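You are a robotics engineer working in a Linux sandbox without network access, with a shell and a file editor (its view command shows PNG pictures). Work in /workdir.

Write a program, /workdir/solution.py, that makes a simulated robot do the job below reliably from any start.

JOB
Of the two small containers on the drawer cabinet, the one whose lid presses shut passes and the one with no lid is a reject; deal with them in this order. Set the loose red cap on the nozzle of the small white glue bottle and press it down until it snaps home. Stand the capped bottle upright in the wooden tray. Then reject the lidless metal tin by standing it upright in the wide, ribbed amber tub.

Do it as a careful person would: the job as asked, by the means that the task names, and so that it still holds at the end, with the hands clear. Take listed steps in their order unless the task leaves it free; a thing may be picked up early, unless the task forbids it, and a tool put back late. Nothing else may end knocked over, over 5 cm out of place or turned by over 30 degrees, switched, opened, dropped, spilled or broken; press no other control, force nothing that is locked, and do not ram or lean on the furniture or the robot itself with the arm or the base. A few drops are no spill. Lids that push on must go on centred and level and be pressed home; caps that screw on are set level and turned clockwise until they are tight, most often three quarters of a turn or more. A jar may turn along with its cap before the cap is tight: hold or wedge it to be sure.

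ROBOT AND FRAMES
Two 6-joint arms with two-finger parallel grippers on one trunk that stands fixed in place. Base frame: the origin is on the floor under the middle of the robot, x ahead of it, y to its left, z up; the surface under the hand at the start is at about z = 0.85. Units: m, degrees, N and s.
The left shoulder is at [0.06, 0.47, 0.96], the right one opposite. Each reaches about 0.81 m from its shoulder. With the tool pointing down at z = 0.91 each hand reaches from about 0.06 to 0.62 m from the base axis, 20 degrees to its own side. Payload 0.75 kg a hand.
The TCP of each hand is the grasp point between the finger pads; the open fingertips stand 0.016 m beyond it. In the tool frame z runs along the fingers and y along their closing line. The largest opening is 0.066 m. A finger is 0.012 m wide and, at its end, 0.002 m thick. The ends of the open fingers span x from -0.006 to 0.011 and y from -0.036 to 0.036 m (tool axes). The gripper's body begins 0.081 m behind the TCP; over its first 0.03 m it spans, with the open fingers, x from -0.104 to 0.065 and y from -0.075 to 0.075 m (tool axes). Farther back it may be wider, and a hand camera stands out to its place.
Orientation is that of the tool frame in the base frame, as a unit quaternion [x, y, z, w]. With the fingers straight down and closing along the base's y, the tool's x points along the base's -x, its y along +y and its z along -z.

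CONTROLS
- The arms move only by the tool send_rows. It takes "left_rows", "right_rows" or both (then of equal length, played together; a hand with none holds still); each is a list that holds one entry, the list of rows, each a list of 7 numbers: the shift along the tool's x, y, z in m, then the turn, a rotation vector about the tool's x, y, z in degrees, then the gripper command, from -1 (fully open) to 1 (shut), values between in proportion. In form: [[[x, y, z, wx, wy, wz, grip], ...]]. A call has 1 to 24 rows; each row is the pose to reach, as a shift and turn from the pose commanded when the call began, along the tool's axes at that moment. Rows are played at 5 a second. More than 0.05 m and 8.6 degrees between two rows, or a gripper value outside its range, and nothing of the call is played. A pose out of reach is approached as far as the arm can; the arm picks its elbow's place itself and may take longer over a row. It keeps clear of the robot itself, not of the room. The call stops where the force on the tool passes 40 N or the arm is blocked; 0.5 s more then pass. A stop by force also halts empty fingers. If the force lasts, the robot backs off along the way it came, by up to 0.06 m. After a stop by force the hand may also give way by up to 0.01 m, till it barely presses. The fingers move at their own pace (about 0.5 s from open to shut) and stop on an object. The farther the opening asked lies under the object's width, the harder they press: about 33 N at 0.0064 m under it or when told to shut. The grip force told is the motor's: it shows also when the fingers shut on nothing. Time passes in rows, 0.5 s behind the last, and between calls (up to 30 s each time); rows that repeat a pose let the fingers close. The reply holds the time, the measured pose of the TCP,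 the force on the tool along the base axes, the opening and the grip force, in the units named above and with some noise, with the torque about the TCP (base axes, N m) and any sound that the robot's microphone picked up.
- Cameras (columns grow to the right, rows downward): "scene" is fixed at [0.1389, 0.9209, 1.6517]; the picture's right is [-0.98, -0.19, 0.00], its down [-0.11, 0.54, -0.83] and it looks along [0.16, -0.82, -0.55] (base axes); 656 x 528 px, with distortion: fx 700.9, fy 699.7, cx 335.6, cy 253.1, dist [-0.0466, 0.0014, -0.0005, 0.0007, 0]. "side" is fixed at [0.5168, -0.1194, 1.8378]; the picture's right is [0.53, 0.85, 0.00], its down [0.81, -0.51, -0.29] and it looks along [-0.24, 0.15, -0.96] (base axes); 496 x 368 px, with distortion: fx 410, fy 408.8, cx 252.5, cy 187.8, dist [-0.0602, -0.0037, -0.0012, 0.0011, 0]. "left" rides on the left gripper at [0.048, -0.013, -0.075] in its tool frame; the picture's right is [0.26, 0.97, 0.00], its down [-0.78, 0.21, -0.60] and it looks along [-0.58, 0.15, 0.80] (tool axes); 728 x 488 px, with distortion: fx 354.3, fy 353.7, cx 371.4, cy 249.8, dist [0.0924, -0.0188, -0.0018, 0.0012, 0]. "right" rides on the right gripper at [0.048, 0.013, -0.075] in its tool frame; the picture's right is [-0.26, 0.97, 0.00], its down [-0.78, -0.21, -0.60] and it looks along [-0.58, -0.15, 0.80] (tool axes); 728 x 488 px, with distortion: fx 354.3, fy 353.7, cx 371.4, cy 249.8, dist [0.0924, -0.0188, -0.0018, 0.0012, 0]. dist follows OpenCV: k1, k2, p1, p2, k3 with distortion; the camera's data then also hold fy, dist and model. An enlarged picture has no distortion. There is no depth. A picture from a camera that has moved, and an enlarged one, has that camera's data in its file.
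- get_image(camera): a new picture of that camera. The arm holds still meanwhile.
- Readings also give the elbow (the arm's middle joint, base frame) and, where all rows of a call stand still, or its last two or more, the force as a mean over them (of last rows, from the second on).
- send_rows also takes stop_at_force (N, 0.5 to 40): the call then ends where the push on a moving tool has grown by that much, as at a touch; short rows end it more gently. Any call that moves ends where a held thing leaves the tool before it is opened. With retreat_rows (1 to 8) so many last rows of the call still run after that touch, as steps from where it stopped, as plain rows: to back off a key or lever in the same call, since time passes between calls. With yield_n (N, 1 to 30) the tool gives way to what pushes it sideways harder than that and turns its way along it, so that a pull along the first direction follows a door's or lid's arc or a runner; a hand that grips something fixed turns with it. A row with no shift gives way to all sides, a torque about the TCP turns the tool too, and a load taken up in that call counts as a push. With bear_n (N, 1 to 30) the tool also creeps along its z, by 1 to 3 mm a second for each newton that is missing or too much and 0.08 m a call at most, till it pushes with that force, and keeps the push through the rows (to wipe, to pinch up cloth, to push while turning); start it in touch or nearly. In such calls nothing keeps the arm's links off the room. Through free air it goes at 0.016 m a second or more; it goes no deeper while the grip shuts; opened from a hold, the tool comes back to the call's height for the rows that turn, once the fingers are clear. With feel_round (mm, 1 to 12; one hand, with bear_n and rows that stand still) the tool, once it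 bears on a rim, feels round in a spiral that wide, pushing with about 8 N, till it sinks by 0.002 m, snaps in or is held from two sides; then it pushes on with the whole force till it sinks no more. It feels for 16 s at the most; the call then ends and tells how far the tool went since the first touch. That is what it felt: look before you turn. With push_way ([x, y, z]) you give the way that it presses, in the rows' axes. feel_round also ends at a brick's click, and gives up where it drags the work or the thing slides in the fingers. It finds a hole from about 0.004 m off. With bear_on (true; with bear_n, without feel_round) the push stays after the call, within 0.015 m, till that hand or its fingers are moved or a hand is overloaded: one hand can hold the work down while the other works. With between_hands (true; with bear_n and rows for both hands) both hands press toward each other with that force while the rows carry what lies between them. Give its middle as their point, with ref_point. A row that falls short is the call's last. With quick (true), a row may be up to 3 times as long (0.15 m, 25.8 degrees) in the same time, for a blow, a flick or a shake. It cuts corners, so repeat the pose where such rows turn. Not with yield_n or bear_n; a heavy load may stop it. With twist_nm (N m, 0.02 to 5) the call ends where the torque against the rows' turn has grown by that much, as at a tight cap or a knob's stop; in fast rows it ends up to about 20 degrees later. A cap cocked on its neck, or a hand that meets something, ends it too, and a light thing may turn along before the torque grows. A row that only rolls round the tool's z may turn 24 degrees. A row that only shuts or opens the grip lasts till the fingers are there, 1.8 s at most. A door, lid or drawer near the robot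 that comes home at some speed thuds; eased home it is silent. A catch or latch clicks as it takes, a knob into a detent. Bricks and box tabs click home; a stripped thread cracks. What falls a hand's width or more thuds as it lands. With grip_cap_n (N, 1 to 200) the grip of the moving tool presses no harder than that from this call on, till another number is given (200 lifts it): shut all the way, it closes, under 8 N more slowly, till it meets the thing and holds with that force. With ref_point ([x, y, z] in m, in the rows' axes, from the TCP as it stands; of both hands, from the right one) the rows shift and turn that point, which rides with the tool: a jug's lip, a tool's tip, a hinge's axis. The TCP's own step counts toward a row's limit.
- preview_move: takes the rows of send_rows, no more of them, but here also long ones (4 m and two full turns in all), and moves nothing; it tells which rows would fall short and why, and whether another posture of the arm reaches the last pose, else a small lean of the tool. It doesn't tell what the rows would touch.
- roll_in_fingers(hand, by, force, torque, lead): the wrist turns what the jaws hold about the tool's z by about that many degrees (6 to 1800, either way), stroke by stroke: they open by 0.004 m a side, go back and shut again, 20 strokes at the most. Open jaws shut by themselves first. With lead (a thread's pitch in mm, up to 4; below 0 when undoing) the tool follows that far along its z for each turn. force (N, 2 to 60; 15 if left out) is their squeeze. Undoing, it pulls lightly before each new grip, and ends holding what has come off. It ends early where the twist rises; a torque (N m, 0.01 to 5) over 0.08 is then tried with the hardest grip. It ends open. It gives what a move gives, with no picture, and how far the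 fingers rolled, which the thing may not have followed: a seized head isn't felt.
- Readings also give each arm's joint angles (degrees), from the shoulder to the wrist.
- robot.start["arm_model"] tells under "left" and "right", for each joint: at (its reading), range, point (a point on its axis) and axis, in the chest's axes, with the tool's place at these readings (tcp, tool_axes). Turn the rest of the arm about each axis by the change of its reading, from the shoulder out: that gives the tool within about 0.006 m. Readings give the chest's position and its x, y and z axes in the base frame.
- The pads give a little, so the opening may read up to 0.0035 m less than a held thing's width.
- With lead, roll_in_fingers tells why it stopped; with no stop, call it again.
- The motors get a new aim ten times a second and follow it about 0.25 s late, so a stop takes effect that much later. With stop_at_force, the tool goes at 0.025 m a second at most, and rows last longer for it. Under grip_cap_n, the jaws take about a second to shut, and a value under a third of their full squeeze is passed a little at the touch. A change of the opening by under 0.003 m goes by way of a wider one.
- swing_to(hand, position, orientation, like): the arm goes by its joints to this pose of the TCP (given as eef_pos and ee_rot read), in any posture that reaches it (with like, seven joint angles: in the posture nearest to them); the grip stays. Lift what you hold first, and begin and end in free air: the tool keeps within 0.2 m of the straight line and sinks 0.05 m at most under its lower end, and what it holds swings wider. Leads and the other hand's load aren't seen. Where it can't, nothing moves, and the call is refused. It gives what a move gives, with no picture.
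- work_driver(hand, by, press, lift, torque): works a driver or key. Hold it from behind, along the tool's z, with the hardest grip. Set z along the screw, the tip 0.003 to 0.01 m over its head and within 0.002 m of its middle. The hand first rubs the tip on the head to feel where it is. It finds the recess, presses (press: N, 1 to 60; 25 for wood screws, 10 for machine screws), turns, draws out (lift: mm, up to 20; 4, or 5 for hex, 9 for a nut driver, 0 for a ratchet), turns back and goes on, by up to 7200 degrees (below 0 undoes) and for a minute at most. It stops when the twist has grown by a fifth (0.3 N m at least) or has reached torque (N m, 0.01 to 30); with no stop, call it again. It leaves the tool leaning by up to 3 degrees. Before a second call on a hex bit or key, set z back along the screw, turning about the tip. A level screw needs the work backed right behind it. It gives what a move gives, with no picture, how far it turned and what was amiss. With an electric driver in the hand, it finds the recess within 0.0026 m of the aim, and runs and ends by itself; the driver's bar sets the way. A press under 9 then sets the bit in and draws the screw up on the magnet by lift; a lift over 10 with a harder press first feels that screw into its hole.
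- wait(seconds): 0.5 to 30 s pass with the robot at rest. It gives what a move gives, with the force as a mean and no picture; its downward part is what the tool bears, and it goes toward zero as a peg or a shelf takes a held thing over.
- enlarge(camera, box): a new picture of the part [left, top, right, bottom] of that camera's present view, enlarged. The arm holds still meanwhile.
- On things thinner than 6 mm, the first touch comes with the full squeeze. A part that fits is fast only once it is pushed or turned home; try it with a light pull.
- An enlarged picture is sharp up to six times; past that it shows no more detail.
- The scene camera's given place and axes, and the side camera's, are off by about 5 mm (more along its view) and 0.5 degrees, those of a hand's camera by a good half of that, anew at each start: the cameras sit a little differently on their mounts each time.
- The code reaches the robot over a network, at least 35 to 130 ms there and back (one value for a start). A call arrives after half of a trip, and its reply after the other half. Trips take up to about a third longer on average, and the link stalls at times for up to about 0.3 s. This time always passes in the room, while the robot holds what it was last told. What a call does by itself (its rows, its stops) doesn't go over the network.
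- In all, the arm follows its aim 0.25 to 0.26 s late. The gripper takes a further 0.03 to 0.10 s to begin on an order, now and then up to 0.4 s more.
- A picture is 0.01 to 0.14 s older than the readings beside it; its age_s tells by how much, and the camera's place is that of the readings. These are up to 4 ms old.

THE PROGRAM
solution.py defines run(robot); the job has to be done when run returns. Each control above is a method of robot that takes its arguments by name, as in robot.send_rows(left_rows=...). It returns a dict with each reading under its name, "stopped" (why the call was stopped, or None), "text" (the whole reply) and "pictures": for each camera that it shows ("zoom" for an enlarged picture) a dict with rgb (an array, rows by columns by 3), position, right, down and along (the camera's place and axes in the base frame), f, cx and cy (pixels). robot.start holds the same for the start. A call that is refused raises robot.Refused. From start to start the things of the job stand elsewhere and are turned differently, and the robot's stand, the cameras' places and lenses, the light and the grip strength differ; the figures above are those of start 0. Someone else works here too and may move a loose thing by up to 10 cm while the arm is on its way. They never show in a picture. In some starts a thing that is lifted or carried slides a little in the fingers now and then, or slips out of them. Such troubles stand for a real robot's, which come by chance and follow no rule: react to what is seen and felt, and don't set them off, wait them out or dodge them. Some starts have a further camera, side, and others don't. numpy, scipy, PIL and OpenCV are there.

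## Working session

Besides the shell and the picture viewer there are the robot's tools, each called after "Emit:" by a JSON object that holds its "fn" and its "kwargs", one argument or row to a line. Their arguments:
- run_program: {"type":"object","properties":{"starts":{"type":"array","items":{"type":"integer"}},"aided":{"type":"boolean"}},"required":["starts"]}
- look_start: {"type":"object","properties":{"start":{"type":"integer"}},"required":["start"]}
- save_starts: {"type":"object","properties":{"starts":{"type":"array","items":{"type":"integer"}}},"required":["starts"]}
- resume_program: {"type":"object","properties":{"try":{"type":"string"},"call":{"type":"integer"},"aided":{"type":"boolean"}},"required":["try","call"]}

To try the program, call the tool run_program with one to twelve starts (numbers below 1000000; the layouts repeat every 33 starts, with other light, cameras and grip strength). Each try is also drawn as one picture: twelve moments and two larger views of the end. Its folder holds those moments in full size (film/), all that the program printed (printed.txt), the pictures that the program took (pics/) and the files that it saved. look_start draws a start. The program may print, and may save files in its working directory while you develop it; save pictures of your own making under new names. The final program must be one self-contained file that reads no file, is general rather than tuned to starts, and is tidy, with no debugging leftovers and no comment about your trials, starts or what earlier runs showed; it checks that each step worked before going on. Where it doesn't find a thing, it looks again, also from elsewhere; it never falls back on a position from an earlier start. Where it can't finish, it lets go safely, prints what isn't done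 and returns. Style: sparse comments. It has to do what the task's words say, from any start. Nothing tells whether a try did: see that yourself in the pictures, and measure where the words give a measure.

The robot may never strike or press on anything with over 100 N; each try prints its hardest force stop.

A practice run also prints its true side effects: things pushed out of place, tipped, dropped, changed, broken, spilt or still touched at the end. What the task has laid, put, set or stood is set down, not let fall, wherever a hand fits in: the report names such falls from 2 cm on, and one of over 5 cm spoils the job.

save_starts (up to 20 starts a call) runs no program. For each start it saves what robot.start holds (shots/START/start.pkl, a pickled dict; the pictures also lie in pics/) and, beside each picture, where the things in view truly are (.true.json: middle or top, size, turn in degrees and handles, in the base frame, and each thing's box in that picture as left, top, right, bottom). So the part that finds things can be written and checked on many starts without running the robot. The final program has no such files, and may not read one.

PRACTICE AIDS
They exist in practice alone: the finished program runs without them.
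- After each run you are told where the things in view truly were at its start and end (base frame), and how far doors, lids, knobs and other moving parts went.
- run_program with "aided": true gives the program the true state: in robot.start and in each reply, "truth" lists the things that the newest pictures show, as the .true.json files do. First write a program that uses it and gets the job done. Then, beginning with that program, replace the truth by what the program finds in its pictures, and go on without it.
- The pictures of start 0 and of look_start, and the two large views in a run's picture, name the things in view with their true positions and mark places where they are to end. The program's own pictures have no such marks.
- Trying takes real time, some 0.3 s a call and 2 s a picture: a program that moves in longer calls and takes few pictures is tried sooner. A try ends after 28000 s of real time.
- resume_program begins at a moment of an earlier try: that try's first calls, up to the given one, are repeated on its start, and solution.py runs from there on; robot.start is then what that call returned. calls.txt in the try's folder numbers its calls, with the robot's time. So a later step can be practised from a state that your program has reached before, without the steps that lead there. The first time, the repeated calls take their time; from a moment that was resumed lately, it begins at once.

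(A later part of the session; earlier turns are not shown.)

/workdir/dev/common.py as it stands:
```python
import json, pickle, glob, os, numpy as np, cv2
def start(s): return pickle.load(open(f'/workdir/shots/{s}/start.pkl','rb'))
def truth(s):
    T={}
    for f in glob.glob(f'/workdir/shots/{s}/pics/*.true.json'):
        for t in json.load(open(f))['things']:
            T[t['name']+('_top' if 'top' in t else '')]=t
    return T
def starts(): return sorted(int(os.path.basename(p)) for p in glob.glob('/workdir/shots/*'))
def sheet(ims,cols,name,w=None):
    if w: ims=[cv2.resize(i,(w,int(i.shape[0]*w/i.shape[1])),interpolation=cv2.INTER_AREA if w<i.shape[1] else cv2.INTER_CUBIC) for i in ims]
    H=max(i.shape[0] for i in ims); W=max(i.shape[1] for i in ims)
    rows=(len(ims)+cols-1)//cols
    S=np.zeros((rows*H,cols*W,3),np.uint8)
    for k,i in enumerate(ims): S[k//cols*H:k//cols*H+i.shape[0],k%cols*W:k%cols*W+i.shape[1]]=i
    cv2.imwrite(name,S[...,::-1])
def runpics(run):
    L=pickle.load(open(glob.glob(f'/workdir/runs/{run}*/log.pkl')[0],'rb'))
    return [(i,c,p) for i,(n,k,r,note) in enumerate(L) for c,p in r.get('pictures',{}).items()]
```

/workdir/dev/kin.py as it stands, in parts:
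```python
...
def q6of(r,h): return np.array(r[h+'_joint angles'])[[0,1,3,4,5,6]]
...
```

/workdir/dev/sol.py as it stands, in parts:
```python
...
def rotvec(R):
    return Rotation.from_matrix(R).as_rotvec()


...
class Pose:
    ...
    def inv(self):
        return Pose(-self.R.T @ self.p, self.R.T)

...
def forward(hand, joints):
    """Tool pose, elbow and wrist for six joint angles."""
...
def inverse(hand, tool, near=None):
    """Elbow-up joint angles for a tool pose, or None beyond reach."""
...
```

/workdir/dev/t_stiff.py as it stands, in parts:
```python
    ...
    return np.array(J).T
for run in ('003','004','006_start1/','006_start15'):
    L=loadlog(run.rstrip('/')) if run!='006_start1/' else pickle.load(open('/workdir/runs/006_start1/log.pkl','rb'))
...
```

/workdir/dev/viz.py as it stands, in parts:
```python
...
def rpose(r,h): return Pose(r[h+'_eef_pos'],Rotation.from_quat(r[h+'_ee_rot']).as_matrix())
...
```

```bash
cd /workdir; ls runs/*; cd dev; sed -i "s/for run in ('003','004',/for run in ('004',/" t_stiff.py; python t_stiff.py
```

```text
runs/003_start0:
calls.txt
film
film.png
pics
printed.txt
solution.py

runs/004_start0:
calls.txt
film
film.png
log.pkl
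pics
printed.txt
solution.py

runs/005_start11:
calls.txt
film
film.png
log.pkl
pics
printed.txt
solution.py

runs/006_start1:
calls.txt
film
film.png
log.pkl
pics
printed.txt
solution.py

runs/006_start15:
calls.txt
film
film.png
log.pkl
pics
printed.txt
solution.py
004 108
 joint 0 Nm/deg -1.061 zero at -0.0 res 0.373 range [-0.14 -0.05  0.    0.05  0.17]
 joint 1 Nm/deg -1.336 zero at -0.89 res 0.942 range [-2.32 -0.77 -0.64 -0.49 -0.17]
 joint 2 Nm/deg -3.533 zero at -0.43 res 1.708 range [-0.9  -0.64 -0.55 -0.42 -0.06]
 joint 3 Nm/deg -0.201 zero at 0.01 res 0.092 range [-0.44 -0.09  0.04  0.14  0.37]
 joint 4 Nm/deg -1.232 zero at 0.21 res 0.998 range [-0.36 -0.1   0.01  0.11  0.41]
 joint 5 Nm/deg -0.049 zero at 0.04 res 0.049 range [-0.35 -0.08  0.05  0.17  0.48]
006_start1/ 58
 joint 0 Nm/deg -1.057 zero at 0.15 res 0.439 range [-0.36 -0.15  0.05  0.28  0.49]
 joint 1 Nm/deg 0.526 zero at -2.83 res 1.003 range [-2.56 -1.91 -1.07 -0.04  0.84]
 joint 2 Nm/deg -6.726 zero at -0.3 res 3.214 range [-1.41 -0.76 -0.03  0.23  0.47]
 joint 3 Nm/deg 0.036 zero at -1.29 res 0.172 range [-1.15 -0.72 -0.12  0.04  1.09]
 joint 4 Nm/deg 4.496 zero at -0.02 res 2.672 range [-0.66 -0.46 -0.12  0.22  0.66]
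 joint 5 Nm/deg 0.032 zero at 0.16 res 0.039 range [-1.42 -0.08  0.21  0.63  1.33]
006_start15 60
 joint 0 Nm/deg -0.225 zero at 0.34 res 0.361 range [-0.22 -0.08  0.02  0.2   0.93]
 joint 1 Nm/deg 0.308 zero at -2.92 res 1.11 range [-2.83 -1.69 -0.81 -0.16  0.94]
 joint 2 Nm/deg -8.118 zero at -0.33 res 1.894 range [-1.19 -0.71  0.03  0.21  0.36]
 joint 3 Nm/deg -0.006 zero at 0.6 res 0.176 range [-1.43 -0.62 -0.11  0.17  0.61]
 joint 4 Nm/deg 5.358 zero at 0.07 res 2.25 range [-0.65 -0.29 -0.11  0.22  0.55]
 joint 5 Nm/deg 0.021 zero at 0.09 res 0.046 range [-0.73 -0.21  0.01  0.43  1.43]
2.10 times; it has an f, cx and cy of its own
['stopped', 'text', '2.10 times; it has an f, cx and cy of its own', 'truth', 'pictures']
start 
swing_to 
send_rows clock: 4.5
left_eef_pos: [0.2531, 0.297, 1.1438]
left_ee_rot: [0.259, 0.966, 0.006, -0.011]
left_force: [7.7, -7.2, 7.0]
left_mean force: [8.56, -7.77, 8.46]
left_wrist_torque: [0.07, 0.24, -0.02]
left_gripper_width: 0.0659
left_finger_force: 0.0
left_joint angles: [41.9, -16.0, 0.0, 90.8, 0.0, 106.7, 11.9]
left_elbow: [0.0422, 0.4875, 1.2646]
right_eef_pos: [0.3569, -0.1046, 0.9967]
right_ee_rot: [-0.429, 0.903, 0.002, 0.002]
right_force: [-4.7, -6.6, 0.0]
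right_mean force: [-7.84, -8.77, -2.23]
right_wrist_torque: [-0.29, 0.14, 0.01]
right_gripper_width: 0.0659
right_finger_force: 0.0
right_joint angles: [50.9, 22.6, 0.0, 70.8, 0.1, 86.4, 0.0]
right_elbow: [0.1678, -0.3371, 1.2159]
right joints allow a turn about the tool's z of: [170.0, -170.0]
chest position: [-0.0, 0.0003, 0.9599]
chest axes: [[1.0, 0.0, 0.0], [0.0, 1.0, 0.0], [0.0, 0.0, 1.0]]
wait clock: 5.6
left_eef_pos: [0.2531, 0.2971, 1.1438]
left_ee_rot: [0.259, 0.966, 0.006, -0.011]
left_force: [8.0, -6.4, 7.2]
left_mean force: [7.99, -7.09, 7.53]
left_wrist_torque: [0.08, 0.23, -0.02]
left_gripper_width: 0.0659
left_finger_force: 0.0
left_joint angles: [41.9, -16.0, 0.0, 90.8, 0.0, 106.7, 11.9]
left_elbow: [0.0422, 0.4875, 1.2646]
right_eef_pos: [0.357, -0.1046, 0.9966]
right_ee_rot: [-0.429, 0.903, 0.002, 0.002]
right_force: [-5.2, -6.1, -0.9]
right_mean force: [-5.21, -5.61, 0.14]
right_wrist_torque: [-0.28, 0.13, -0.05]
right_gripper_width: 0.0659
right_finger_force: 0.1
right_joint angles: [50.8, 22.6, 0.0, 70.8, 0.1, 86.4, 0.0]
right_elbow: [0.1659, -0.3383, 1.2129]
chest position: [-0.0, 0.0003, 0.9599]
chest axes: [[1.0, 0.0, 0.0], [0.0, 1.0, 0.0], [0.0, 0.0, 1.0]]
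get_image 
enlarge 
send_rows clock: 7.8
left_eef_pos: [0.2529, 0.2973, 1.1437]
left_ee_rot: [0.259, 0.966, 0.006, -0.011]
left_force: [6.3, -6.6, 5.6]
left_mean force: [7.04, -6.18, 5.71]
left_wrist_torque: [0.06, 0.18, -0.03]
left_gripper_width: 0.0659
left_finger_force: 0.1
left_joint angles: [41.9, -16.0, 0.0, 90.9, 0.0, 106.6, 11.9]
left_elbow: [0.0422, 0.4875, 1.2646]
right_eef_pos: [0.3468, -0.1171, 0.9849]
right_ee_rot: [-0.266, 0.957, 0.031, 0.114]
right_force: [11.2, 13.9, 2.0]
right_mean force: [10.86, 13.3, 1.8]
right_wrist_torque: [-0.15, 0.24, -0.03]
right_gripper_width: 0.0659
right_finger_force: 0.1
right_joint angles: [53.2, 11.5, 0.0, 90.6, -5.6, 65.6, 23.8]
right_elbow: [0.132, -0.3768, 1.243]
right joints allow a turn about the tool's z of: [150.0, -200.0]
chest position: [-0.0, 0.0003, 0.9599]
chest axes: [[1.0, 0.0, 0.0], [0.0, 1.0, 0.0], [0.0, 0.0, 1.0]]
wait clock: 8.9
left_eef_pos: [0.2529, 0.2973, 1.1437]
left_ee_rot: [0.259, 0.966, 0.006, -0.011]
left_force: [6.7, -5.8, 4.7]
left_mean force: [6.59, -6.09, 5.29]
left_wrist_torque: [0.04, 0.15, -0.04]
left_gripper_width: 0.0659
left_finger_force: 0.0
left_joint angles: [41.9, -16.1, 0.0, 90.9, 0.0, 106.6, 11.9]
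left_elbow: [0.0422, 0.4875, 1.2646]
right_eef_pos: [0.3467, -0.1172, 0.9849]
right_ee_rot: [-0.266, 0.957, 0.031, 0.114]
right_force: [10.3, 13.6, 2.4]
right_mean force: [10.61, 13.46, 1.79]
right_wrist_torque: [-0.11, 0.22, -0.04]
right_gripper_width: 0.0659
right_finger_force: 0.1
right_joint angles: [53.2, 11.4, 0.0, 90.7, -5.6, 65.5, 23.8]
right_elbow: [0.132, -0.3768, 1.243]
chest position: [-0.0, 0.0003, 0.9599]
chest axes: [[1.0, 0.0, 0.0], [0.0, 1.0, 0.0], [0.0, 0.0, 1.0]]
get_image 
enlarge 
send_rows clock: 11.6
left_eef_pos: [0.2527, 0.2975, 1.1437]
left_ee_rot: [0.259, 0.966, 0.005, -0.01]
left_force: [5.5, -4.7, 3.7]
left_mean force: [5.96, -5.77, 4.28]
left_wrist_torque: [0.1, 0.2, -0.03]
left_gripper_width: 0.0659
left_finger_force: 0.1
left_joint angles: [41.9, -16.1, 0.0, 90.9, 0.0, 106.6, 11.9]
left_elbow: [0.0422, 0.4875, 1.2646]
right_eef_pos: [0.3343, -0.1317, 0.9885]
right_ee_rot: [-0.525, 0.813, 0.14, 0.209]
right_force: [9.7, 11.5, 1.7]
right_mean force: [9.8, 11.56, 1.22]
right_wrist_torque: [-0.3, 0.17, 0.09]
right_gripper_width: 0.0659
right_finger_force: 0.1
right_joint angles: [46.5, 0.0, 0.0, 108.8, 14.0, 44.5, -27.0]
right_elbow: [0.1013, -0.4283, 1.2588]
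right joints allow a turn about the tool's z of: [200.0, -140.0]
chest position: [-0.0, 0.0003, 0.9599]
chest axes: [[1.0, 0.0, 0.0], [0.0, 1.0, 0.0], [0.0, 0.0, 1.0]]
wait clock: 12.6
left_eef_pos: [0.2527, 0.2975, 1.1437]
left_ee_rot: [0.259, 0.966, 0.005, -0.01]
left_force: [4.7, -4.5, 3.5]
left_mean force: [5.47, -5.32, 3.79]
left_wrist_torque: [0.06, 0.15, -0.02]
left_gripper_width: 0.0659
left_finger_force: 0.2
left_joint angles: [41.9, -16.1, 0.0, 90.9, 0.0, 106.6, 11.9]
left_elbow: [0.0422, 0.4875, 1.2646]
right_eef_pos: [0.3343, -0.1319, 0.9885]
right_ee_rot: [-0.525, 0.813, 0.14, 0.209]
right_force: [9.1, 10.9, 0.2]
right_mean force: [9.53, 11.04, 1.19]
right_wrist_torque: [-0.27, 0.14, 0.08]
right_gripper_width: 0.0659
right_finger_force: 0.1
right_joint angles: [46.5, -0.1, 0.0, 108.9, 14.0, 44.5, -27.0]
right_elbow: [0.1013, -0.4283, 1.2588]
chest position: [-0.0, 0.0003, 0.9599]
chest axes: [[1.0, 0.0, 0.0], [0.0, 1.0, 0.0], [0.0, 0.0, 1.0]]
```

```bash
cd /workdir/dev; cat > t_stiff.py <<'E'
from viz import *
import kin
def jac(h,q):
    p=forward(h,q)[0]; J=[]
    for i in range(6):
        d=np.zeros(6); d[i]=1e-3; o=forward(h,q+d)[0]
        J.append(np.r_[o.p-p.p,rotvec(o.R@p.R.T)]/np.radians(1e-3))
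    return np.array(J).T
for run in ('004_start0','006_start1','006_start15'):
    L=pickle.load(open(f'/workdir/runs/{run}/log.pkl','rb'))
    D=[];W=[];Q=[];JJ=[]
    for n,k,r,note in L:
        if n not in('send_rows','wait') or 'h' not in note or (n!='wait' and run!='004_start0'): continue
        h=note['h']; q=kin.q6of(r,h); q=inverse(h,rpose(r,h),q); c=inverse(h,Pose(note['p'],note['R']),q)
        if c is None or q is None: continue
        D.append(c-q); Q.append(q); JJ.append(jac(h,q)); W.append(np.r_[r.get(h+'_mean force',r[h+'_force']),r[h+'_wrist_torque']])
    D,W,Q,JJ=map(np.array,(D,W,Q,JJ)); print(run,len(D))
    # W_force = sum_i Jinv^T[:3,i]*(k_i D_i + b_i)
    G=np.linalg.inv(JJ).transpose(0,2,1)
    for nm,sl in (('F',slice(0,3)),('T',slice(3,6))):
        A=np.concatenate([G[:,sl]*D[:,None],G[:,sl]],2).reshape(-1,12); y=W[:,sl].ravel(); c=np.linalg.lstsq(A,y,rcond=None)[0]
        print(nm,'k',c[:6].round(3),'zero',-c[6:]/c[:6],'res',np.std(A@c-y).round(3),np.std(y).round(3))
    if run!='004_start0':
        for d,q,w in list(zip(D,Q,W))[:30]: print(q.round(0),d,w)
E
python t_stiff.py
```

```text
004_start0 108
F k [-1.35 -2.47 -2.08  0.65  2.79  0.01] zero [  14.84   -2.58   -2.51   11.14    1.57 2253.06] res 2.487 3.653
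T k [-0.11 -0.11  0.29 -0.01 -0.32 -0.  ] zero [ 33.49 -46.37  -1.52 150.81   5.29   0.02] res 0.144 0.159
006_start1 28
F k [-0.38 -3.61 -0.86  0.34 -1.33 -0.33] zero [ 4.98 -1.29 -3.04  5.04 -2.05 -6.35] res 5.169 11.206
T k [-0.17 -0.32  0.04 -0.02 -0.23  0.02] zero [-0.16 -4.09 14.54  0.05 -0.13 -0.29] res 0.111 0.219
[59. 40. 42. -0. 99.  0.] [-0.2   0.11  0.65  0.11 -0.56 -0.31] [-14.59 -23.08  -8.74   0.33  -0.22  -0.09]
[61. 24. 72. -6. 72. 23.] [ 0.05 -1.58  0.42  0.   -0.57  0.39] [11.61 19.11  3.15 -0.35  0.27 -0.02]
[ 55.  11.  94.  13.  47. -25.] [ 0.09 -1.05 -0.05 -0.35 -0.14  0.54] [ 9.43 15.05  0.68 -0.25  0.11  0.03]
[ 59.   2. 113.   1.  21.  -1.] [ 0.32 -0.86 -0.06 -0.81 -0.1   1.22] [ 9.49 12.87 -0.01 -0.36  0.29 -0.03]
[59. 13. 89.  0. 53. -1.] [ 0.22  0.7  -0.39 -0.32  0.1   0.64] [ -7.38 -13.75  -4.41   0.36  -0.15   0.01]
[58. 42. 39. -5. 85. 21.] [-0.12  0.5  -0.1  -0.2  -0.27  0.21] [-11.78 -17.87  -5.04   0.03   0.06   0.08]
[ 53.  27.  72.  11.  55. -22.] [-0.06 -1.71  0.26  0.08 -0.41 -0.07] [13.58 18.47  1.94 -0.41  0.16  0.09]
[55. 16. 95.  1. 26. -1.] [ 0.26 -1.4   0.31 -0.8  -0.53  0.91] [11.49 14.46  0.08 -0.32  0.28  0.  ]
[56. 28. 66.  0. 61. -0.] [ 0.01  0.91 -0.93 -0.08  0.67  0.2 ] [-11.43 -17.3   -5.53   0.37  -0.15   0.  ]
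[30. 16. 83.  1. 82. -1.] [ 0.28 -1.25 -0.12 -0.83  0.52  0.58] [15.13  9.76  0.18  0.3  -0.32 -0.07]
[ 33.   4. 101.  -6.  63.  24.] [ 0.49 -1.08  0.08 -0.9  -0.    0.81] [14.31  7.94  2.24 -0.2   0.39 -0.03]
[ 25.  -7. 117.  15.  44. -29.] [ 0.34 -0.83  0.2  -0.97 -0.39  0.82] [12.5   6.9   1.21 -0.15  0.24  0.09]
[ 30. -17. 133.   2.  20.  -1.] [ 0.42 -0.66  0.06 -1.53 -0.11  1.49] [12.33  5.24  1.01 -0.16  0.42  0.01]
[ 30.  -6. 114.   1.  48.  -1.] [ 0.31  0.8  -0.68 -0.81  0.19  0.59] [-10.13  -6.64  -4.5    0.2   -0.38   0.03]
[58. 37. 49.  0. 95. -0.] [ 0.28 -0.13 -1.49 -0.09  0.75  0.02] [-15.02  24.52  -8.36  -0.31  -0.1    0.05]
[ 56.  23.  75.   6.  71. -23.] [-0.14 -2.76  0.4   0.2  -0.47 -0.17] [ 12.01 -19.06   2.35   0.35   0.1   -0.04]
[ 62.  11.  96. -13.  47.  25.] [ 0.07 -2.24  0.01 -0.1  -0.11  0.09] [  9.85 -16.82   1.39   0.3    0.22   0.06]
[ 59.   2. 115.  -1.  21.   1.] [-0.33 -2.12  0.2   0.87 -0.5  -1.23] [  7.49 -14.98  -0.6    0.34   0.11  -0.02]
[58. 12. 92. -0. 52.  0.] [ 0.   -0.07 -1.12  0.04  0.37 -0.05] [-7.9  13.87 -4.34 -0.34 -0.1   0.  ]
[39. 15. 83. -0. 82.  0.] [-0.34 -0.33 -0.87  0.02  0.59 -0.06] [-14.39  10.9   -5.48  -0.28  -0.24  -0.02]
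[ 36.   5. 100.   6.  63. -25.] [-0.24 -2.15 -0.04  0.27 -0.21 -0.42] [ 14.24 -11.04   2.02   0.22   0.22  -0.01]
[ 43.  -6. 117. -14.  44.  28.] [ 0.17 -1.94  0.18 -0.3  -0.41  0.3 ] [ 11.95 -10.49   1.47   0.23   0.32   0.1 ]
[ 39. -16. 133.  -1.  21.   1.] [-0.31 -1.63  0.18  0.51 -0.77 -0.66] [ 10.46 -10.8    0.51   0.27   0.26  -0.01]
[ 39.  -6. 113.  -0.  48.   0.] [-0.11  0.18 -0.9   0.02  0.07 -0.01] [-11.39   8.43  -5.04  -0.14  -0.35   0.03]
[ 27.  28.  65.   6.  74. -23.] [-0.19  0.04 -1.4   0.05  0.38 -0.16] [-20.71   9.75  -6.27  -0.08  -0.32   0.07]
[ 33.  17.  88. -12.  49.  23.] [ 0.19 -2.33 -0.16 -0.48 -0.2   0.65] [ 17.39 -10.9    1.45   0.12   0.37   0.08]
[ 30.   8. 107.  -2.  23.   2.] [-0.38 -2.43  0.19  1.55 -0.46 -1.77] [ 14.98 -10.05  -0.89   0.2    0.3   -0.02]
[29. 18. 83.  0. 55. -0.] [ 0.02 -0.28 -0.75 -0.22  0.18  0.39] [-16.51   8.87  -4.82  -0.22  -0.26  -0.02]
006_start15 29
F k [ 1.99 -2.13 -2.13  1.29 -0.8  -1.3 ] zero [ 1.47 -0.52 -0.65 -2.79 -1.18  2.86] res 4.495 10.108
T k [-0.04  0.06 -0.12 -0.03 -0.48  0.03] zero [-1.18  3.49 -2.94 -0.83 -0.14  0.28] res 0.114 0.205
[51. 23. 71.  0. 86.  0.] [ 0.02  0.32 -0.19 -0.11  0.18 -0.02] [-5.21 -5.61  0.14 -0.28  0.13 -0.05]
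[53. 11. 91. -6. 65. 24.] [ 0.22 -1.45  0.28 -0.62 -0.14  0.56] [10.61 13.46  1.79 -0.11  0.22 -0.04]
[ 47.  -0. 109.  14.  44. -27.] [-0.04 -0.85  0.01 -0.12 -0.12 -0.07] [ 9.53 11.04  1.19 -0.27  0.14  0.08]
[ 51.  -9. 126.   1.  20.  -0.] [ 0.2  -0.77  0.18 -0.63 -0.23  0.43] [ 8.93  8.71 -0.06 -0.19  0.29 -0.02]
[ 51.   1. 105.   0.  49.  -0.] [ 0.1   0.86 -0.75 -0.4   0.2   0.4 ] [-7.91 -9.63 -4.22  0.19 -0.18  0.02]
[63. 31. 57. -0. 92. -0.] [ 0.18  0.28 -0.15  0.22  0.    0.03] [ -7.84 -16.61  -5.41   0.16  -0.17   0.  ]
[65. 18. 81. -6. 68. 24.] [ 0.16 -1.49  0.32 -0.29 -0.23  0.21] [ 8.3  17.06  2.28 -0.22  0.25 -0.01]
[ 59.   6. 101.  13.  46. -26.] [-0.18 -1.07  0.01  0.43  0.04 -0.3 ] [ 7.19 13.98  0.87 -0.29  0.09  0.06]
[ 63.  -3. 119.  -1.  20.   1.] [-0.1  -1.06  0.17  1.05 -0.16 -0.99] [ 7.63 11.91 -0.05 -0.26  0.22 -0.02]
[63.  7. 97. -0. 50.  1.] [-0.02  1.04 -0.91  0.47  0.47 -0.57] [ -5.44 -10.91  -2.77   0.    -0.14   0.03]
[ 33.  -8. 113.   1.  76.  -0.] [ 0.17 -0.78 -0.29 -0.77  0.57  0.34] [10.43  7.74  0.59  0.18 -0.21 -0.01]
[ 37. -21. 125.  -6.  62.  26.] [ 0.27 -0.5   0.11 -0.7  -0.13  0.68] [10.16  6.32  3.23 -0.08  0.29 -0.04]
[ 24. -33. 138.  17.  49. -32.] [ 0.69 -0.34  0.02 -1.17 -0.09  1.15] [ 9.21  5.19  3.66 -0.15  0.26  0.09]
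[ 32. -48. 151.   2.  32.  -2.] [ 1.17 -0.2   0.25 -2.34 -0.29  2.41] [ 9.03  3.22  4.09 -0.09  0.34  0.  ]
[ 32. -31. 135.   1.  51.  -1.] [ 0.64  0.9  -0.81 -0.9   0.45  1.04] [-7.85 -3.56 -5.48  0.08 -0.22  0.  ]
[ 59.  47.  31.   5.  89. -21.] [ 0.26 -0.03 -1.31  0.16  0.5  -0.02] [-17.41  29.38  -9.77  -0.32  -0.23   0.09]
[ 64.  30.  69. -10.  56.  21.] [ 0.25 -2.81  0.06 -0.64 -0.33  0.69] [ 11.94 -23.02   2.04   0.38   0.23   0.05]
[61. 18. 93. -0. 27.  0.] [-0.09 -2.42 -0.17  0.29 -0.27 -0.35] [  9.16 -18.28  -0.89   0.44   0.17   0.01]
[61. 31. 62. -0. 63.  0.] [ 0.01 -0.24 -1.05  0.04  0.39 -0.2 ] [-11.8   20.64  -5.84  -0.31  -0.27   0.03]
[52.  7. 96.  0. 78. -0.] [-0.08 -2.2   0.   -0.03  0.3   0.11] [  9.77 -13.32   0.16  -0.41  -0.17   0.06]
[ 49.  -5. 112.   7.  62. -25.] [-0.15 -1.9   0.13  0.17 -0.3  -0.28] [ 10.16 -12.86   2.9    0.35   0.19  -0.09]
[ 58. -16. 126. -15.  45.  29.] [ 0.02 -1.61  0.24 -0.39 -0.51  0.44] [  8.05 -11.8    2.36   0.32   0.28   0.1 ]
[ 52. -28. 141.   0.  23.   0.] [-0.06 -1.24  0.13 -0.11 -0.69 -0.18] [  6.96 -12.16   2.02   0.42   0.26  -0.03]
[ 52. -15. 123.  -0.  48.   0.] [-0.02  0.03 -0.68  0.01  0.08 -0.07] [-6.87  8.58 -4.9  -0.31 -0.24 -0.02]
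[40. 34. 53. -0. 93. -0.] [-0.28 -0.63 -0.59  0.12  0.21  0.09] [-17.54  14.21  -6.41  -0.19  -0.19  -0.05]
[ 38.  21.  78.   6.  70. -23.] [-0.16 -2.83  0.35  0.27 -0.56 -0.32] [ 17.24 -14.2    2.16   0.31   0.27  -0.03]
[ 44.  10.  99. -13.  47.  25.] [ 0.12 -2.51  0.27 -0.23 -0.4   0.16] [ 13.9  -12.66   0.75   0.18   0.26   0.05]
[ 40.  -0. 117.  -0.  21.   1.] [-0.16 -2.11  0.28  0.47 -0.63 -0.65] [ 12.22 -11.85  -0.19   0.34   0.26   0.  ]
[40. 10. 94. -0. 51.  0.] [-0.02 -0.14 -0.89  0.13  0.21 -0.16] [-12.92  10.39  -4.74  -0.22  -0.31   0.02]
```

```bash
cd /workdir/dev; cat > t_stiff.py <<'E'
from viz import *
import kin
def jac(h,q):
    p=forward(h,q)[0]; J=[]
    for i in range(6):
        d=np.zeros(6); d[i]=1e-3; o=forward(h,q+d)[0]
        J.append(np.r_[o.p-p.p,rotvec(o.R@p.R.T)]/np.radians(1e-3))
    return np.array(J).T
for run in ('006_start1','006_start15'):
    L=pickle.load(open(f'/workdir/runs/{run}/log.pkl','rb'))
    for n,k,r,note in L:
        if n not in('wait',) or note.get('h')!='left': continue
        h=note['h']; q=kin.q6of(r,h); q=inverse(h,rpose(r,h),q); c=inverse(h,Pose(note['p'],note['R']),q)
        J=jac(h,q); F=np.array(r[h+'_mean force']); T=np.array(r[h+'_wrist_torque'])
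        pose,e,w=forward(h,q)
        print(q.round(0),'D',c-q,'JtF',-(J[:3].T@F),'JtT',-(J[3:].T@T)[3:])
E
python t_stiff.py; cat ../runs/004_start0/solution.py | head -50
```

```text
[58. 37. 49.  0. 95. -0.] D [ 0.28 -0.13 -1.49 -0.09  0.75  0.02] JtF [ 0.09 -3.63 -7.59  0.04 -5.72 -0.  ] JtT [-0.07  0.32 -0.05]
[ 56.  23.  75.   6.  71. -23.] D [-0.14 -2.76  0.4   0.2  -0.47 -0.17] JtF [ 0.14  0.91  6.18 -0.21  4.5  -0.  ] JtT [ 0.12 -0.35  0.03]
[ 62.  11.  96. -13.  47.  25.] D [ 0.07 -2.24  0.01 -0.1  -0.11  0.09] JtF [-0.21  0.37  5.72  0.35  3.58 -0.  ] JtT [-0.07 -0.37 -0.02]
[ 59.   2. 115.  -1.  21.   1.] D [-0.33 -2.12  0.2   0.87 -0.5  -1.23] JtF [-0.67 -0.58  4.44 -0.09  2.38 -0.  ] JtT [ 0.08 -0.35  0.07]
[58. 12. 92. -0. 52.  0.] D [ 0.   -0.07 -1.12  0.04  0.37 -0.05] JtF [ 0.27 -1.7  -5.67  0.08 -3.26 -0.  ] JtT [-0.09  0.34 -0.04]
[39. 15. 83. -0. 82.  0.] D [-0.34 -0.33 -0.87  0.02  0.59 -0.06] JtF [-0.26 -1.86 -6.04 -0.12 -3.59 -0.  ] JtT [-0.06  0.36  0.02]
[ 36.   5. 100.   6.  63. -25.] D [-0.24 -2.15 -0.04  0.27 -0.21 -0.42] JtF [ 0.14  0.49  5.61 -0.22  3.6  -0.  ] JtT [ 0.05 -0.31 -0.01]
[ 43.  -6. 117. -14.  44.  28.] D [ 0.17 -1.94  0.18 -0.3  -0.41  0.3 ] JtF [-0.29  0.23  5.03  0.32  2.94 -0.  ] JtT [-0.09 -0.4  -0.05]
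[ 39. -16. 133.  -1.  21.   1.] D [-0.31 -1.63  0.18  0.51 -0.77 -0.66] JtF [-0.69 -0.16  4.4  -0.12  2.26 -0.  ] JtT [ 0.05 -0.37  0.04]
[ 39.  -6. 113.  -0.  48.   0.] D [-0.11  0.18 -0.9   0.02  0.07 -0.01] JtF [-0.23 -1.57 -5.73 -0.09 -2.99 -0.  ] JtT [0.1  0.36 0.02]
[ 27.  28.  65.   6.  74. -23.] D [-0.19  0.04 -1.4   0.05  0.38 -0.16] JtF [-0.93 -2.75 -6.96 -0.03 -4.73 -0.  ] JtT [ 0.07  0.33 -0.02]
[ 33.  17.  88. -12.  49.  23.] D [ 0.19 -2.33 -0.16 -0.48 -0.2   0.65] JtF [-0.52  0.51  5.81  0.24  3.8  -0.  ] JtT [-0.12 -0.38 -0.06]
[ 30.   8. 107.  -2.  23.   2.] D [-0.38 -2.43  0.19  1.55 -0.46 -1.77] JtF [-0.69 -0.7   4.59 -0.09  2.54 -0.  ] JtT [ 0.03 -0.36  0.04]
[29. 18. 83.  0. 55. -0.] D [ 0.02 -0.28 -0.75 -0.22  0.18  0.39] JtF [-0.2  -2.02 -6.28 -0.05 -3.81 -0.  ] JtT [-0.06  0.33 -0.01]
[ 59.  47.  31.   5.  89. -21.] D [ 0.26 -0.03 -1.31  0.16  0.5  -0.02] JtF [-0.48 -4.93 -7.83  0.1  -7.08 -0.  ] JtT [ 0.05  0.4  -0.04]
[ 64.  30.  69. -10.  56.  21.] D [ 0.25 -2.81  0.06 -0.64 -0.33  0.69] JtF [-0.44  1.03  6.61  0.26  4.84 -0.  ] JtT [-0.05 -0.44  0.  ]
[61. 18. 93. -0. 27.  0.] D [-0.09 -2.42 -0.17  0.29 -0.27 -0.35] JtF [-0.47 -0.69  4.88 -0.07  2.91 -0.  ] JtT [ 0.06 -0.47  0.04]
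[61. 31. 62. -0. 63.  0.] D [ 0.01 -0.24 -1.05  0.04  0.39 -0.2 ] JtF [-0.18 -2.81 -6.98 -0.05 -4.81 -0.  ] JtT [0.08 0.4  0.01]
[52.  7. 96.  0. 78. -0.] D [-0.08 -2.2   0.   -0.03  0.3   0.11] JtF [-0.17 -0.28  4.5  -0.09  3.29 -0.  ] JtT [-0.13  0.43 -0.06]
[ 49.  -5. 112.   7.  62. -25.] D [-0.15 -1.9   0.13  0.17 -0.3  -0.28] JtF [ 0.05  0.66  5.54 -0.28  3.31 -0.  ] JtT [ 0.11 -0.39  0.07]
[ 58. -16. 126. -15.  45.  29.] D [ 0.02 -1.61  0.24 -0.39 -0.51  0.44] JtF [-0.3   0.43  4.85  0.33  2.72 -0.  ] JtT [-0.1  -0.42 -0.04]
[ 52. -28. 141.   0.  23.   0.] D [-0.06 -1.24  0.13 -0.11 -0.69 -0.18] JtF [-0.63  0.28  4.52 -0.15  2.3  -0.  ] JtT [ 0.06 -0.49  0.06]
[ 52. -15. 123.  -0.  48.   0.] D [-0.02  0.03 -0.68  0.01  0.08 -0.07] JtF [-0.05 -1.36 -4.82 -0.02 -2.4  -0.  ] JtT [0.01 0.39 0.02]
[40. 34. 53. -0. 93. -0.] D [-0.28 -0.63 -0.59  0.12  0.21  0.09] JtF [-0.25 -2.71 -6.13 -0.1  -4.48 -0.  ] JtT [-0.02  0.27  0.05]
[ 38.  21.  78.   6.  70. -23.] D [-0.16 -2.83  0.35  0.27 -0.56 -0.32] JtF [ 0.12  0.81  6.2  -0.22  4.45 -0.  ] JtT [ 0.08 -0.4   0.01]
[ 44.  10.  99. -13.  47.  25.] D [ 0.12 -2.51  0.27 -0.23 -0.4   0.16] JtF [-0.37  0.08  5.37  0.28  3.42 -0.  ] JtT [-0.06 -0.31 -0.02]
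[ 40.  -0. 117.  -0.  21.   1.] D [-0.16 -2.11  0.28  0.47 -0.63 -0.65] JtF [-0.55 -0.4   4.7  -0.08  2.47 -0.  ] JtT [ 0.08 -0.42  0.06]
[40. 10. 94. -0. 51.  0.] D [-0.02 -0.14 -0.89  0.13  0.21 -0.16] JtF [-0.17 -1.82 -6.02 -0.06 -3.41 -0.  ] JtT [ 0.03  0.38 -0.01]
import sys; sys.path.insert(0,'/workdir/dev')
from kin import *
np.set_printoptions(precision=2,suppress=True,linewidth=200)
def run(robot):
    robot=Log(robot)
    try:
        h='right'; a=Arm(robot,h)
        p=np.array([0.38,-0.05,1.03]); R=tool_R(52,35)
        r=robot.swing_to(hand=h,position=p.tolist(),orientation=Rot.from_matrix(R).as_quat().tolist()); print(r['text'])
        a.p,a.R=p,R
        q0=ik(h,p,R); print(q0)
        def show(tag,r,q): print(tag,'cmd-q0',q-q0,'meas-q0',ik(h,*pose(r,h))-q0,np.array(r[h+'_force']),np.array(r[h+'_wrist_torque']),r['clock'])
        show('swing',r,q0)
        show('wait',robot.wait(seconds=2),q0)
        for j in range(6):
            for d in [0.5,1,1.5,2,2.25,2.5,3,2.5,2,1.5,1,0.5,0,-0.5,-1,-2,0]:
                q=q0.copy(); q[j]+=d
                show(j,a.joints(q,hold=2),q)
            show('wait',robot.wait(seconds=3),q)
    finally: robot.save()
```

```bash
cd /workdir/dev; cat > t_stiff.py <<'E'
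from viz import *
import kin
def jac(h,q):
    p,_,w=forward(h,q); J=[]
    for i in range(6):
        d=np.zeros(6); d[i]=1e-3; o,_,w2=forward(h,q+d)
        J.append(np.r_[w2-w,rotvec(o.R@p.R.T)]/np.radians(1e-3))
    return np.array(J).T
L=pickle.load(open(f'/workdir/runs/004_start0/log.pkl','rb')); D=[];Tq=[]
for n,k,r,note in L:
    if n not in('wait','send_rows'): continue
    h=note['h']; q=kin.q6of(r,h); q=inverse(h,rpose(r,h),q); c=inverse(h,Pose(note['p'],note['R']),q)
    J=jac(h,q); F=np.array(r.get(h+'_mean force',r[h+'_force'])); T=np.array(r[h+'_wrist_torque'])
    D.append(c-q); Tq.append(-J.T@np.r_[F,T])
    if 15<len(D)<58: print(r['clock'],q,'D',c-q,'tau',Tq[-1])
D,Tq=np.array(D),np.array(Tq)
for i in range(6):
        A=np.c_[D[:,i],np.ones(len(D))]; c=np.linalg.lstsq(A,Tq[:,i],rcond=None)[0]
        print(' joint',i,'Nm/deg',round(c[0],3),'zero at',round(-c[1]/c[0],2),'res',np.std(A@c-Tq[:,i]).round(3),'range',np.percentile(D[:,i],[3,25,50,75,97]))
E
python t_stiff.py
```

```text
Traceback (most recent call last):
  File "/workdir/dev/t_stiff.py", line 12, in <module>
    h=note['h']; q=kin.q6of(r,h); q=inverse(h,rpose(r,h),q); c=inverse(h,Pose(note['p'],note['R']),q)
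      ~~~~^^^^^
KeyError: 'h'
```

```bash
cd /workdir/dev; sed -i "s/if n not in('wait','send_rows'): continue/if n not in('wait','send_rows') or 'h' not in note: continue/" t_stiff.py; python t_stiff.py
```

```text
24.2 [50.98 11.9  88.31 -0.27 45.66  0.71] D [-0.09 -0.54 -0.31 -0.44 -0.02  0.51] tau [-0.33  1.07  0.64 -0.06  0.11 -0.02]
25.4 [52.7  11.97 88.26 -0.51 45.71  1.1 ] D [ 0.19 -0.61 -0.26 -0.2  -0.06  0.12] tau [ 0.22  0.97  0.83 -0.06  0.13 -0.04]
29.0 [52.71 12.01 88.29 -0.54 45.81  1.01] D [ 0.18 -0.64 -0.29 -0.17 -0.16  0.21] tau [ 0.31  0.97  0.8  -0.04  0.13 -0.  ]
30.2 [52.68 12.03 88.36 -0.38 45.67  0.91] D [ 0.21 -0.16 -0.35 -0.33 -0.03  0.32] tau [-0.    1.7   1.23 -0.01 -0.36 -0.01]
31.5 [52.77 12.53 88.44 -0.77 45.62  1.14] D [ 0.12 -0.17 -0.43  0.06  0.02  0.09] tau [ 0.32  2.08  0.8   0.06 -0.03  0.06]
32.7 [52.72 13.11 88.53 -0.57 45.68  0.93] D [ 0.17 -0.25 -0.53 -0.14 -0.04  0.29] tau [ 0.28  1.76 -0.76 -0.06  0.13 -0.02]
33.9 [52.78 13.52 88.56 -0.85 45.47  1.19] D [ 0.11 -0.15 -0.56  0.13  0.18  0.04] tau [-0.08  2.13  0.32 -0.09  0.36 -0.03]
35.1 [52.77 13.79 88.41 -0.8  45.61  1.05] D [ 0.11 -0.18 -0.4   0.09  0.03  0.17] tau [ 0.37  1.95  0.58 -0.04 -0.41 -0.  ]
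36.4 [52.83 13.96 88.48 -0.62 45.53  1.18] D [ 0.06 -0.1  -0.48 -0.09  0.11  0.05] tau [-0.26  1.94  0.27  0.05  0.11  0.01]
37.6 [52.77 14.61 88.54 -0.44 45.58  1.03] D [ 0.12 -0.25 -0.53 -0.28  0.06  0.2 ] tau [-0.34  1.88 -0.59 -0.01  0.05  0.01]
38.8 [52.76 14.66 88.42 -0.71 45.74  1.16] D [ 0.13 -0.8  -0.42 -0.   -0.1   0.07] tau [ 0.13  0.73 -0.7  -0.09  0.34 -0.04]
40.0 [52.77 14.64 88.46 -0.71 45.73  1.16] D [ 0.12 -1.28 -0.46 -0.   -0.09  0.07] tau [-0.07 -1.04 -0.55  0.04 -0.21  0.05]
41.3 [52.78 14.62 88.46 -0.72 45.74  1.17] D [ 0.11 -1.76 -0.46  0.01 -0.1   0.05] tau [ 0.09 -1.81 -0.27  0.06  0.21  0.05]
42.5 [52.8  14.58 88.48 -0.79 45.63  1.18] D [ 0.09 -2.22 -0.48  0.07  0.01  0.05] tau [ 0.07 -3.13  0.48  0.09 -0.37  0.06]
43.7 [52.93 14.3  88.39 -1.11 45.88  1.36] D [-0.04 -2.44 -0.39  0.4  -0.23 -0.13] tau [ 0.32 -3.72 -0.26 -0.1  -0.31 -0.07]
45.0 [52.95 13.67 88.48 -0.92 45.77  1.45] D [-0.06 -2.31 -0.48  0.21 -0.13 -0.22] tau [ 0.21 -3.63  0.1  -0.07 -0.36 -0.04]
46.2 [52.94 13.18 88.43 -0.8  45.72  1.43] D [-0.06 -2.32 -0.43  0.09 -0.08 -0.21] tau [-0.36 -3.74  0.09  0.06 -0.22  0.01]
47.4 [52.87 12.69 88.44 -0.67 45.67  1.08] D [ 0.02 -2.33 -0.44 -0.05 -0.03  0.15] tau [ 0.05 -3.62  0.3  -0.08  0.16 -0.01]
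48.6 [52.9  11.68 88.47 -0.69 45.95  1.28] D [-0.01 -2.32 -0.47 -0.02 -0.31 -0.05] tau [-0.1  -3.7  -0.79  0.09  0.33  0.07]
49.8 [52.93 11.64 88.56 -0.86 45.6   1.23] D [-0.04 -0.28 -0.55  0.15  0.04 -0.  ] tau [ 0.08  1.15  0.55 -0.03  0.38 -0.01]
53.4 [52.95 11.74 88.41 -0.81 45.74  1.22] D [-0.06 -0.38 -0.41  0.09 -0.1   0.  ] tau [ 0.24  1.43 -0.38 -0.02  0.27 -0.01]
54.6 [52.95 11.76 88.94 -0.83 45.47  1.29] D [-0.06 -0.4  -0.44  0.12  0.18 -0.07] tau [0.17 1.15 1.73 0.03 0.12 0.03]
55.9 [52.97 11.73 89.04 -0.92 45.82  1.41] D [-0.08 -0.37 -0.04  0.21 -0.18 -0.18] tau [-0.17  1.44  1.32 -0.03  0.33 -0.  ]
57.1 [52.99 11.81 89.56 -0.91 45.75  1.37] D [-0.1  -0.45 -0.06  0.2  -0.11 -0.14] tau [ 0.17  1.37  1.75 -0.04  0.1   0.02]
58.3 [53.   11.74 90.13 -0.95 45.53  1.46] D [-0.12 -0.37 -0.13  0.24  0.11 -0.23] tau [ 0.31  1.65  1.42 -0.05  0.31 -0.02]
59.5 [53.02 11.76 90.41 -0.99 45.65  1.39] D [-0.13 -0.39 -0.15  0.27 -0.   -0.16] tau [ 0.1   1.21  1.58 -0.01 -0.3  -0.  ]
60.8 [53.   11.86 91.11 -0.93 45.2   1.4 ] D [-0.11 -0.5  -0.61  0.21  0.44 -0.18] tau [0.01 1.08 1.25 0.02 0.17 0.  ]
62.0 [53.03 11.84 91.25 -1.03 45.51  1.53] D [-0.14 -0.48 -0.25  0.32  0.13 -0.31] tau [ 0.2   1.29  1.16 -0.02  0.37 -0.03]
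63.2 [52.95 11.91 91.13 -0.72 45.62  1.19] D [-0.06 -0.55 -0.63  0.01  0.02  0.03] tau [-0.28  0.5   0.04  0.06 -0.4   0.03]
64.4 [52.99 11.81 90.98 -0.85 45.76  1.4 ] D [-0.1  -0.45 -0.97  0.14 -0.12 -0.17] tau [-0.22  0.94 -2.09  0.07  0.15  0.02]
65.6 [52.94 11.84 90.84 -0.67 45.55  1.21] D [-0.05 -0.48 -1.34 -0.05  0.09  0.02] tau [-0.22  0.57 -2.09  0.11 -0.37  0.06]
66.8 [52.94 11.85 89.91 -0.56 45.63  1.2 ] D [-0.05 -0.49 -0.91 -0.16  0.01  0.02] tau [-0.37  1.15 -2.07  0.07  0.02  0.02]
68.0 [52.87 11.9  89.23 -0.74 45.82  1.12] D [ 0.02 -0.54 -0.73  0.03 -0.17  0.11] tau [ 0.18  1.52 -1.94 -0.08  0.3  -0.06]
69.4 [52.92 11.85 88.76 -0.73 45.9   1.2 ] D [-0.03 -0.49 -0.76  0.01 -0.26  0.02] tau [-0.28  1.12 -2.09  0.08  0.05  0.05]
70.6 [52.96 11.9  88.6  -0.89 45.81  1.33] D [-0.07 -0.54 -1.1   0.18 -0.16 -0.1 ] tau [-0.32  0.52 -1.71  0.09 -0.4   0.09]
71.8 [52.94 11.89 87.86 -0.75 45.7   1.24] D [-0.05 -0.53 -0.86  0.04 -0.06 -0.01] tau [-0.21  0.95 -1.87  0.08  0.32  0.05]
73.1 [52.92 11.88 86.89 -0.74 45.87  1.21] D [-0.03 -0.52 -0.88  0.03 -0.23  0.01] tau [-0.17  0.7  -2.2   0.07  0.03  0.02]
74.3 [52.94 11.89 88.55 -0.7  45.38  1.27] D [-0.05 -0.53 -0.55 -0.01  0.26 -0.04] tau [ 0.05  0.62  1.67 -0.06 -0.34 -0.04]
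77.9 [52.91 11.91 88.66 -0.77 45.44  1.33] D [-0.02 -0.54 -0.66  0.06  0.2  -0.1 ] tau [-0.07  0.48  1.36 -0.07 -0.24 -0.04]
79.1 [52.88 11.85 88.72 -0.27 45.38  1.06] D [ 0.01 -0.49 -0.72  0.06  0.26  0.17] tau [ 0.06  0.71 -0.5   0.07  0.31  0.02]
80.3 [52.94 12.   88.53  0.2  45.57  1.15] D [-0.05 -0.64 -0.53  0.08  0.08  0.07] tau [ 0.01  0.6  -0.34  0.09  0.23  0.06]
81.5 [52.93 11.97 88.57  0.66 45.6   1.19] D [-0.04 -0.61 -0.57  0.13  0.04  0.03] tau [-0.1   0.7  -0.39  0.07  0.3   0.02]
 joint 0 Nm/deg 0.914 zero at -0.0 res 0.21 range [-0.14 -0.05  0.    0.05  0.17]
 joint 1 Nm/deg 2.576 zero at -0.91 res 0.297 range [-2.32 -0.77 -0.64 -0.49 -0.17]
 joint 2 Nm/deg 2.143 zero at -0.54 res 0.755 range [-0.9  -0.64 -0.55 -0.42 -0.06]
 joint 3 Nm/deg 0.034 zero at -0.02 res 0.073 range [-0.44 -0.09  0.04  0.14  0.37]
 joint 4 Nm/deg 0.365 zero at -0.09 res 0.251 range [-0.36 -0.1   0.01  0.11  0.41]
 joint 5 Nm/deg 0.049 zero at 0.04 res 0.049 range [-0.35 -0.08  0.05  0.17  0.48]
```

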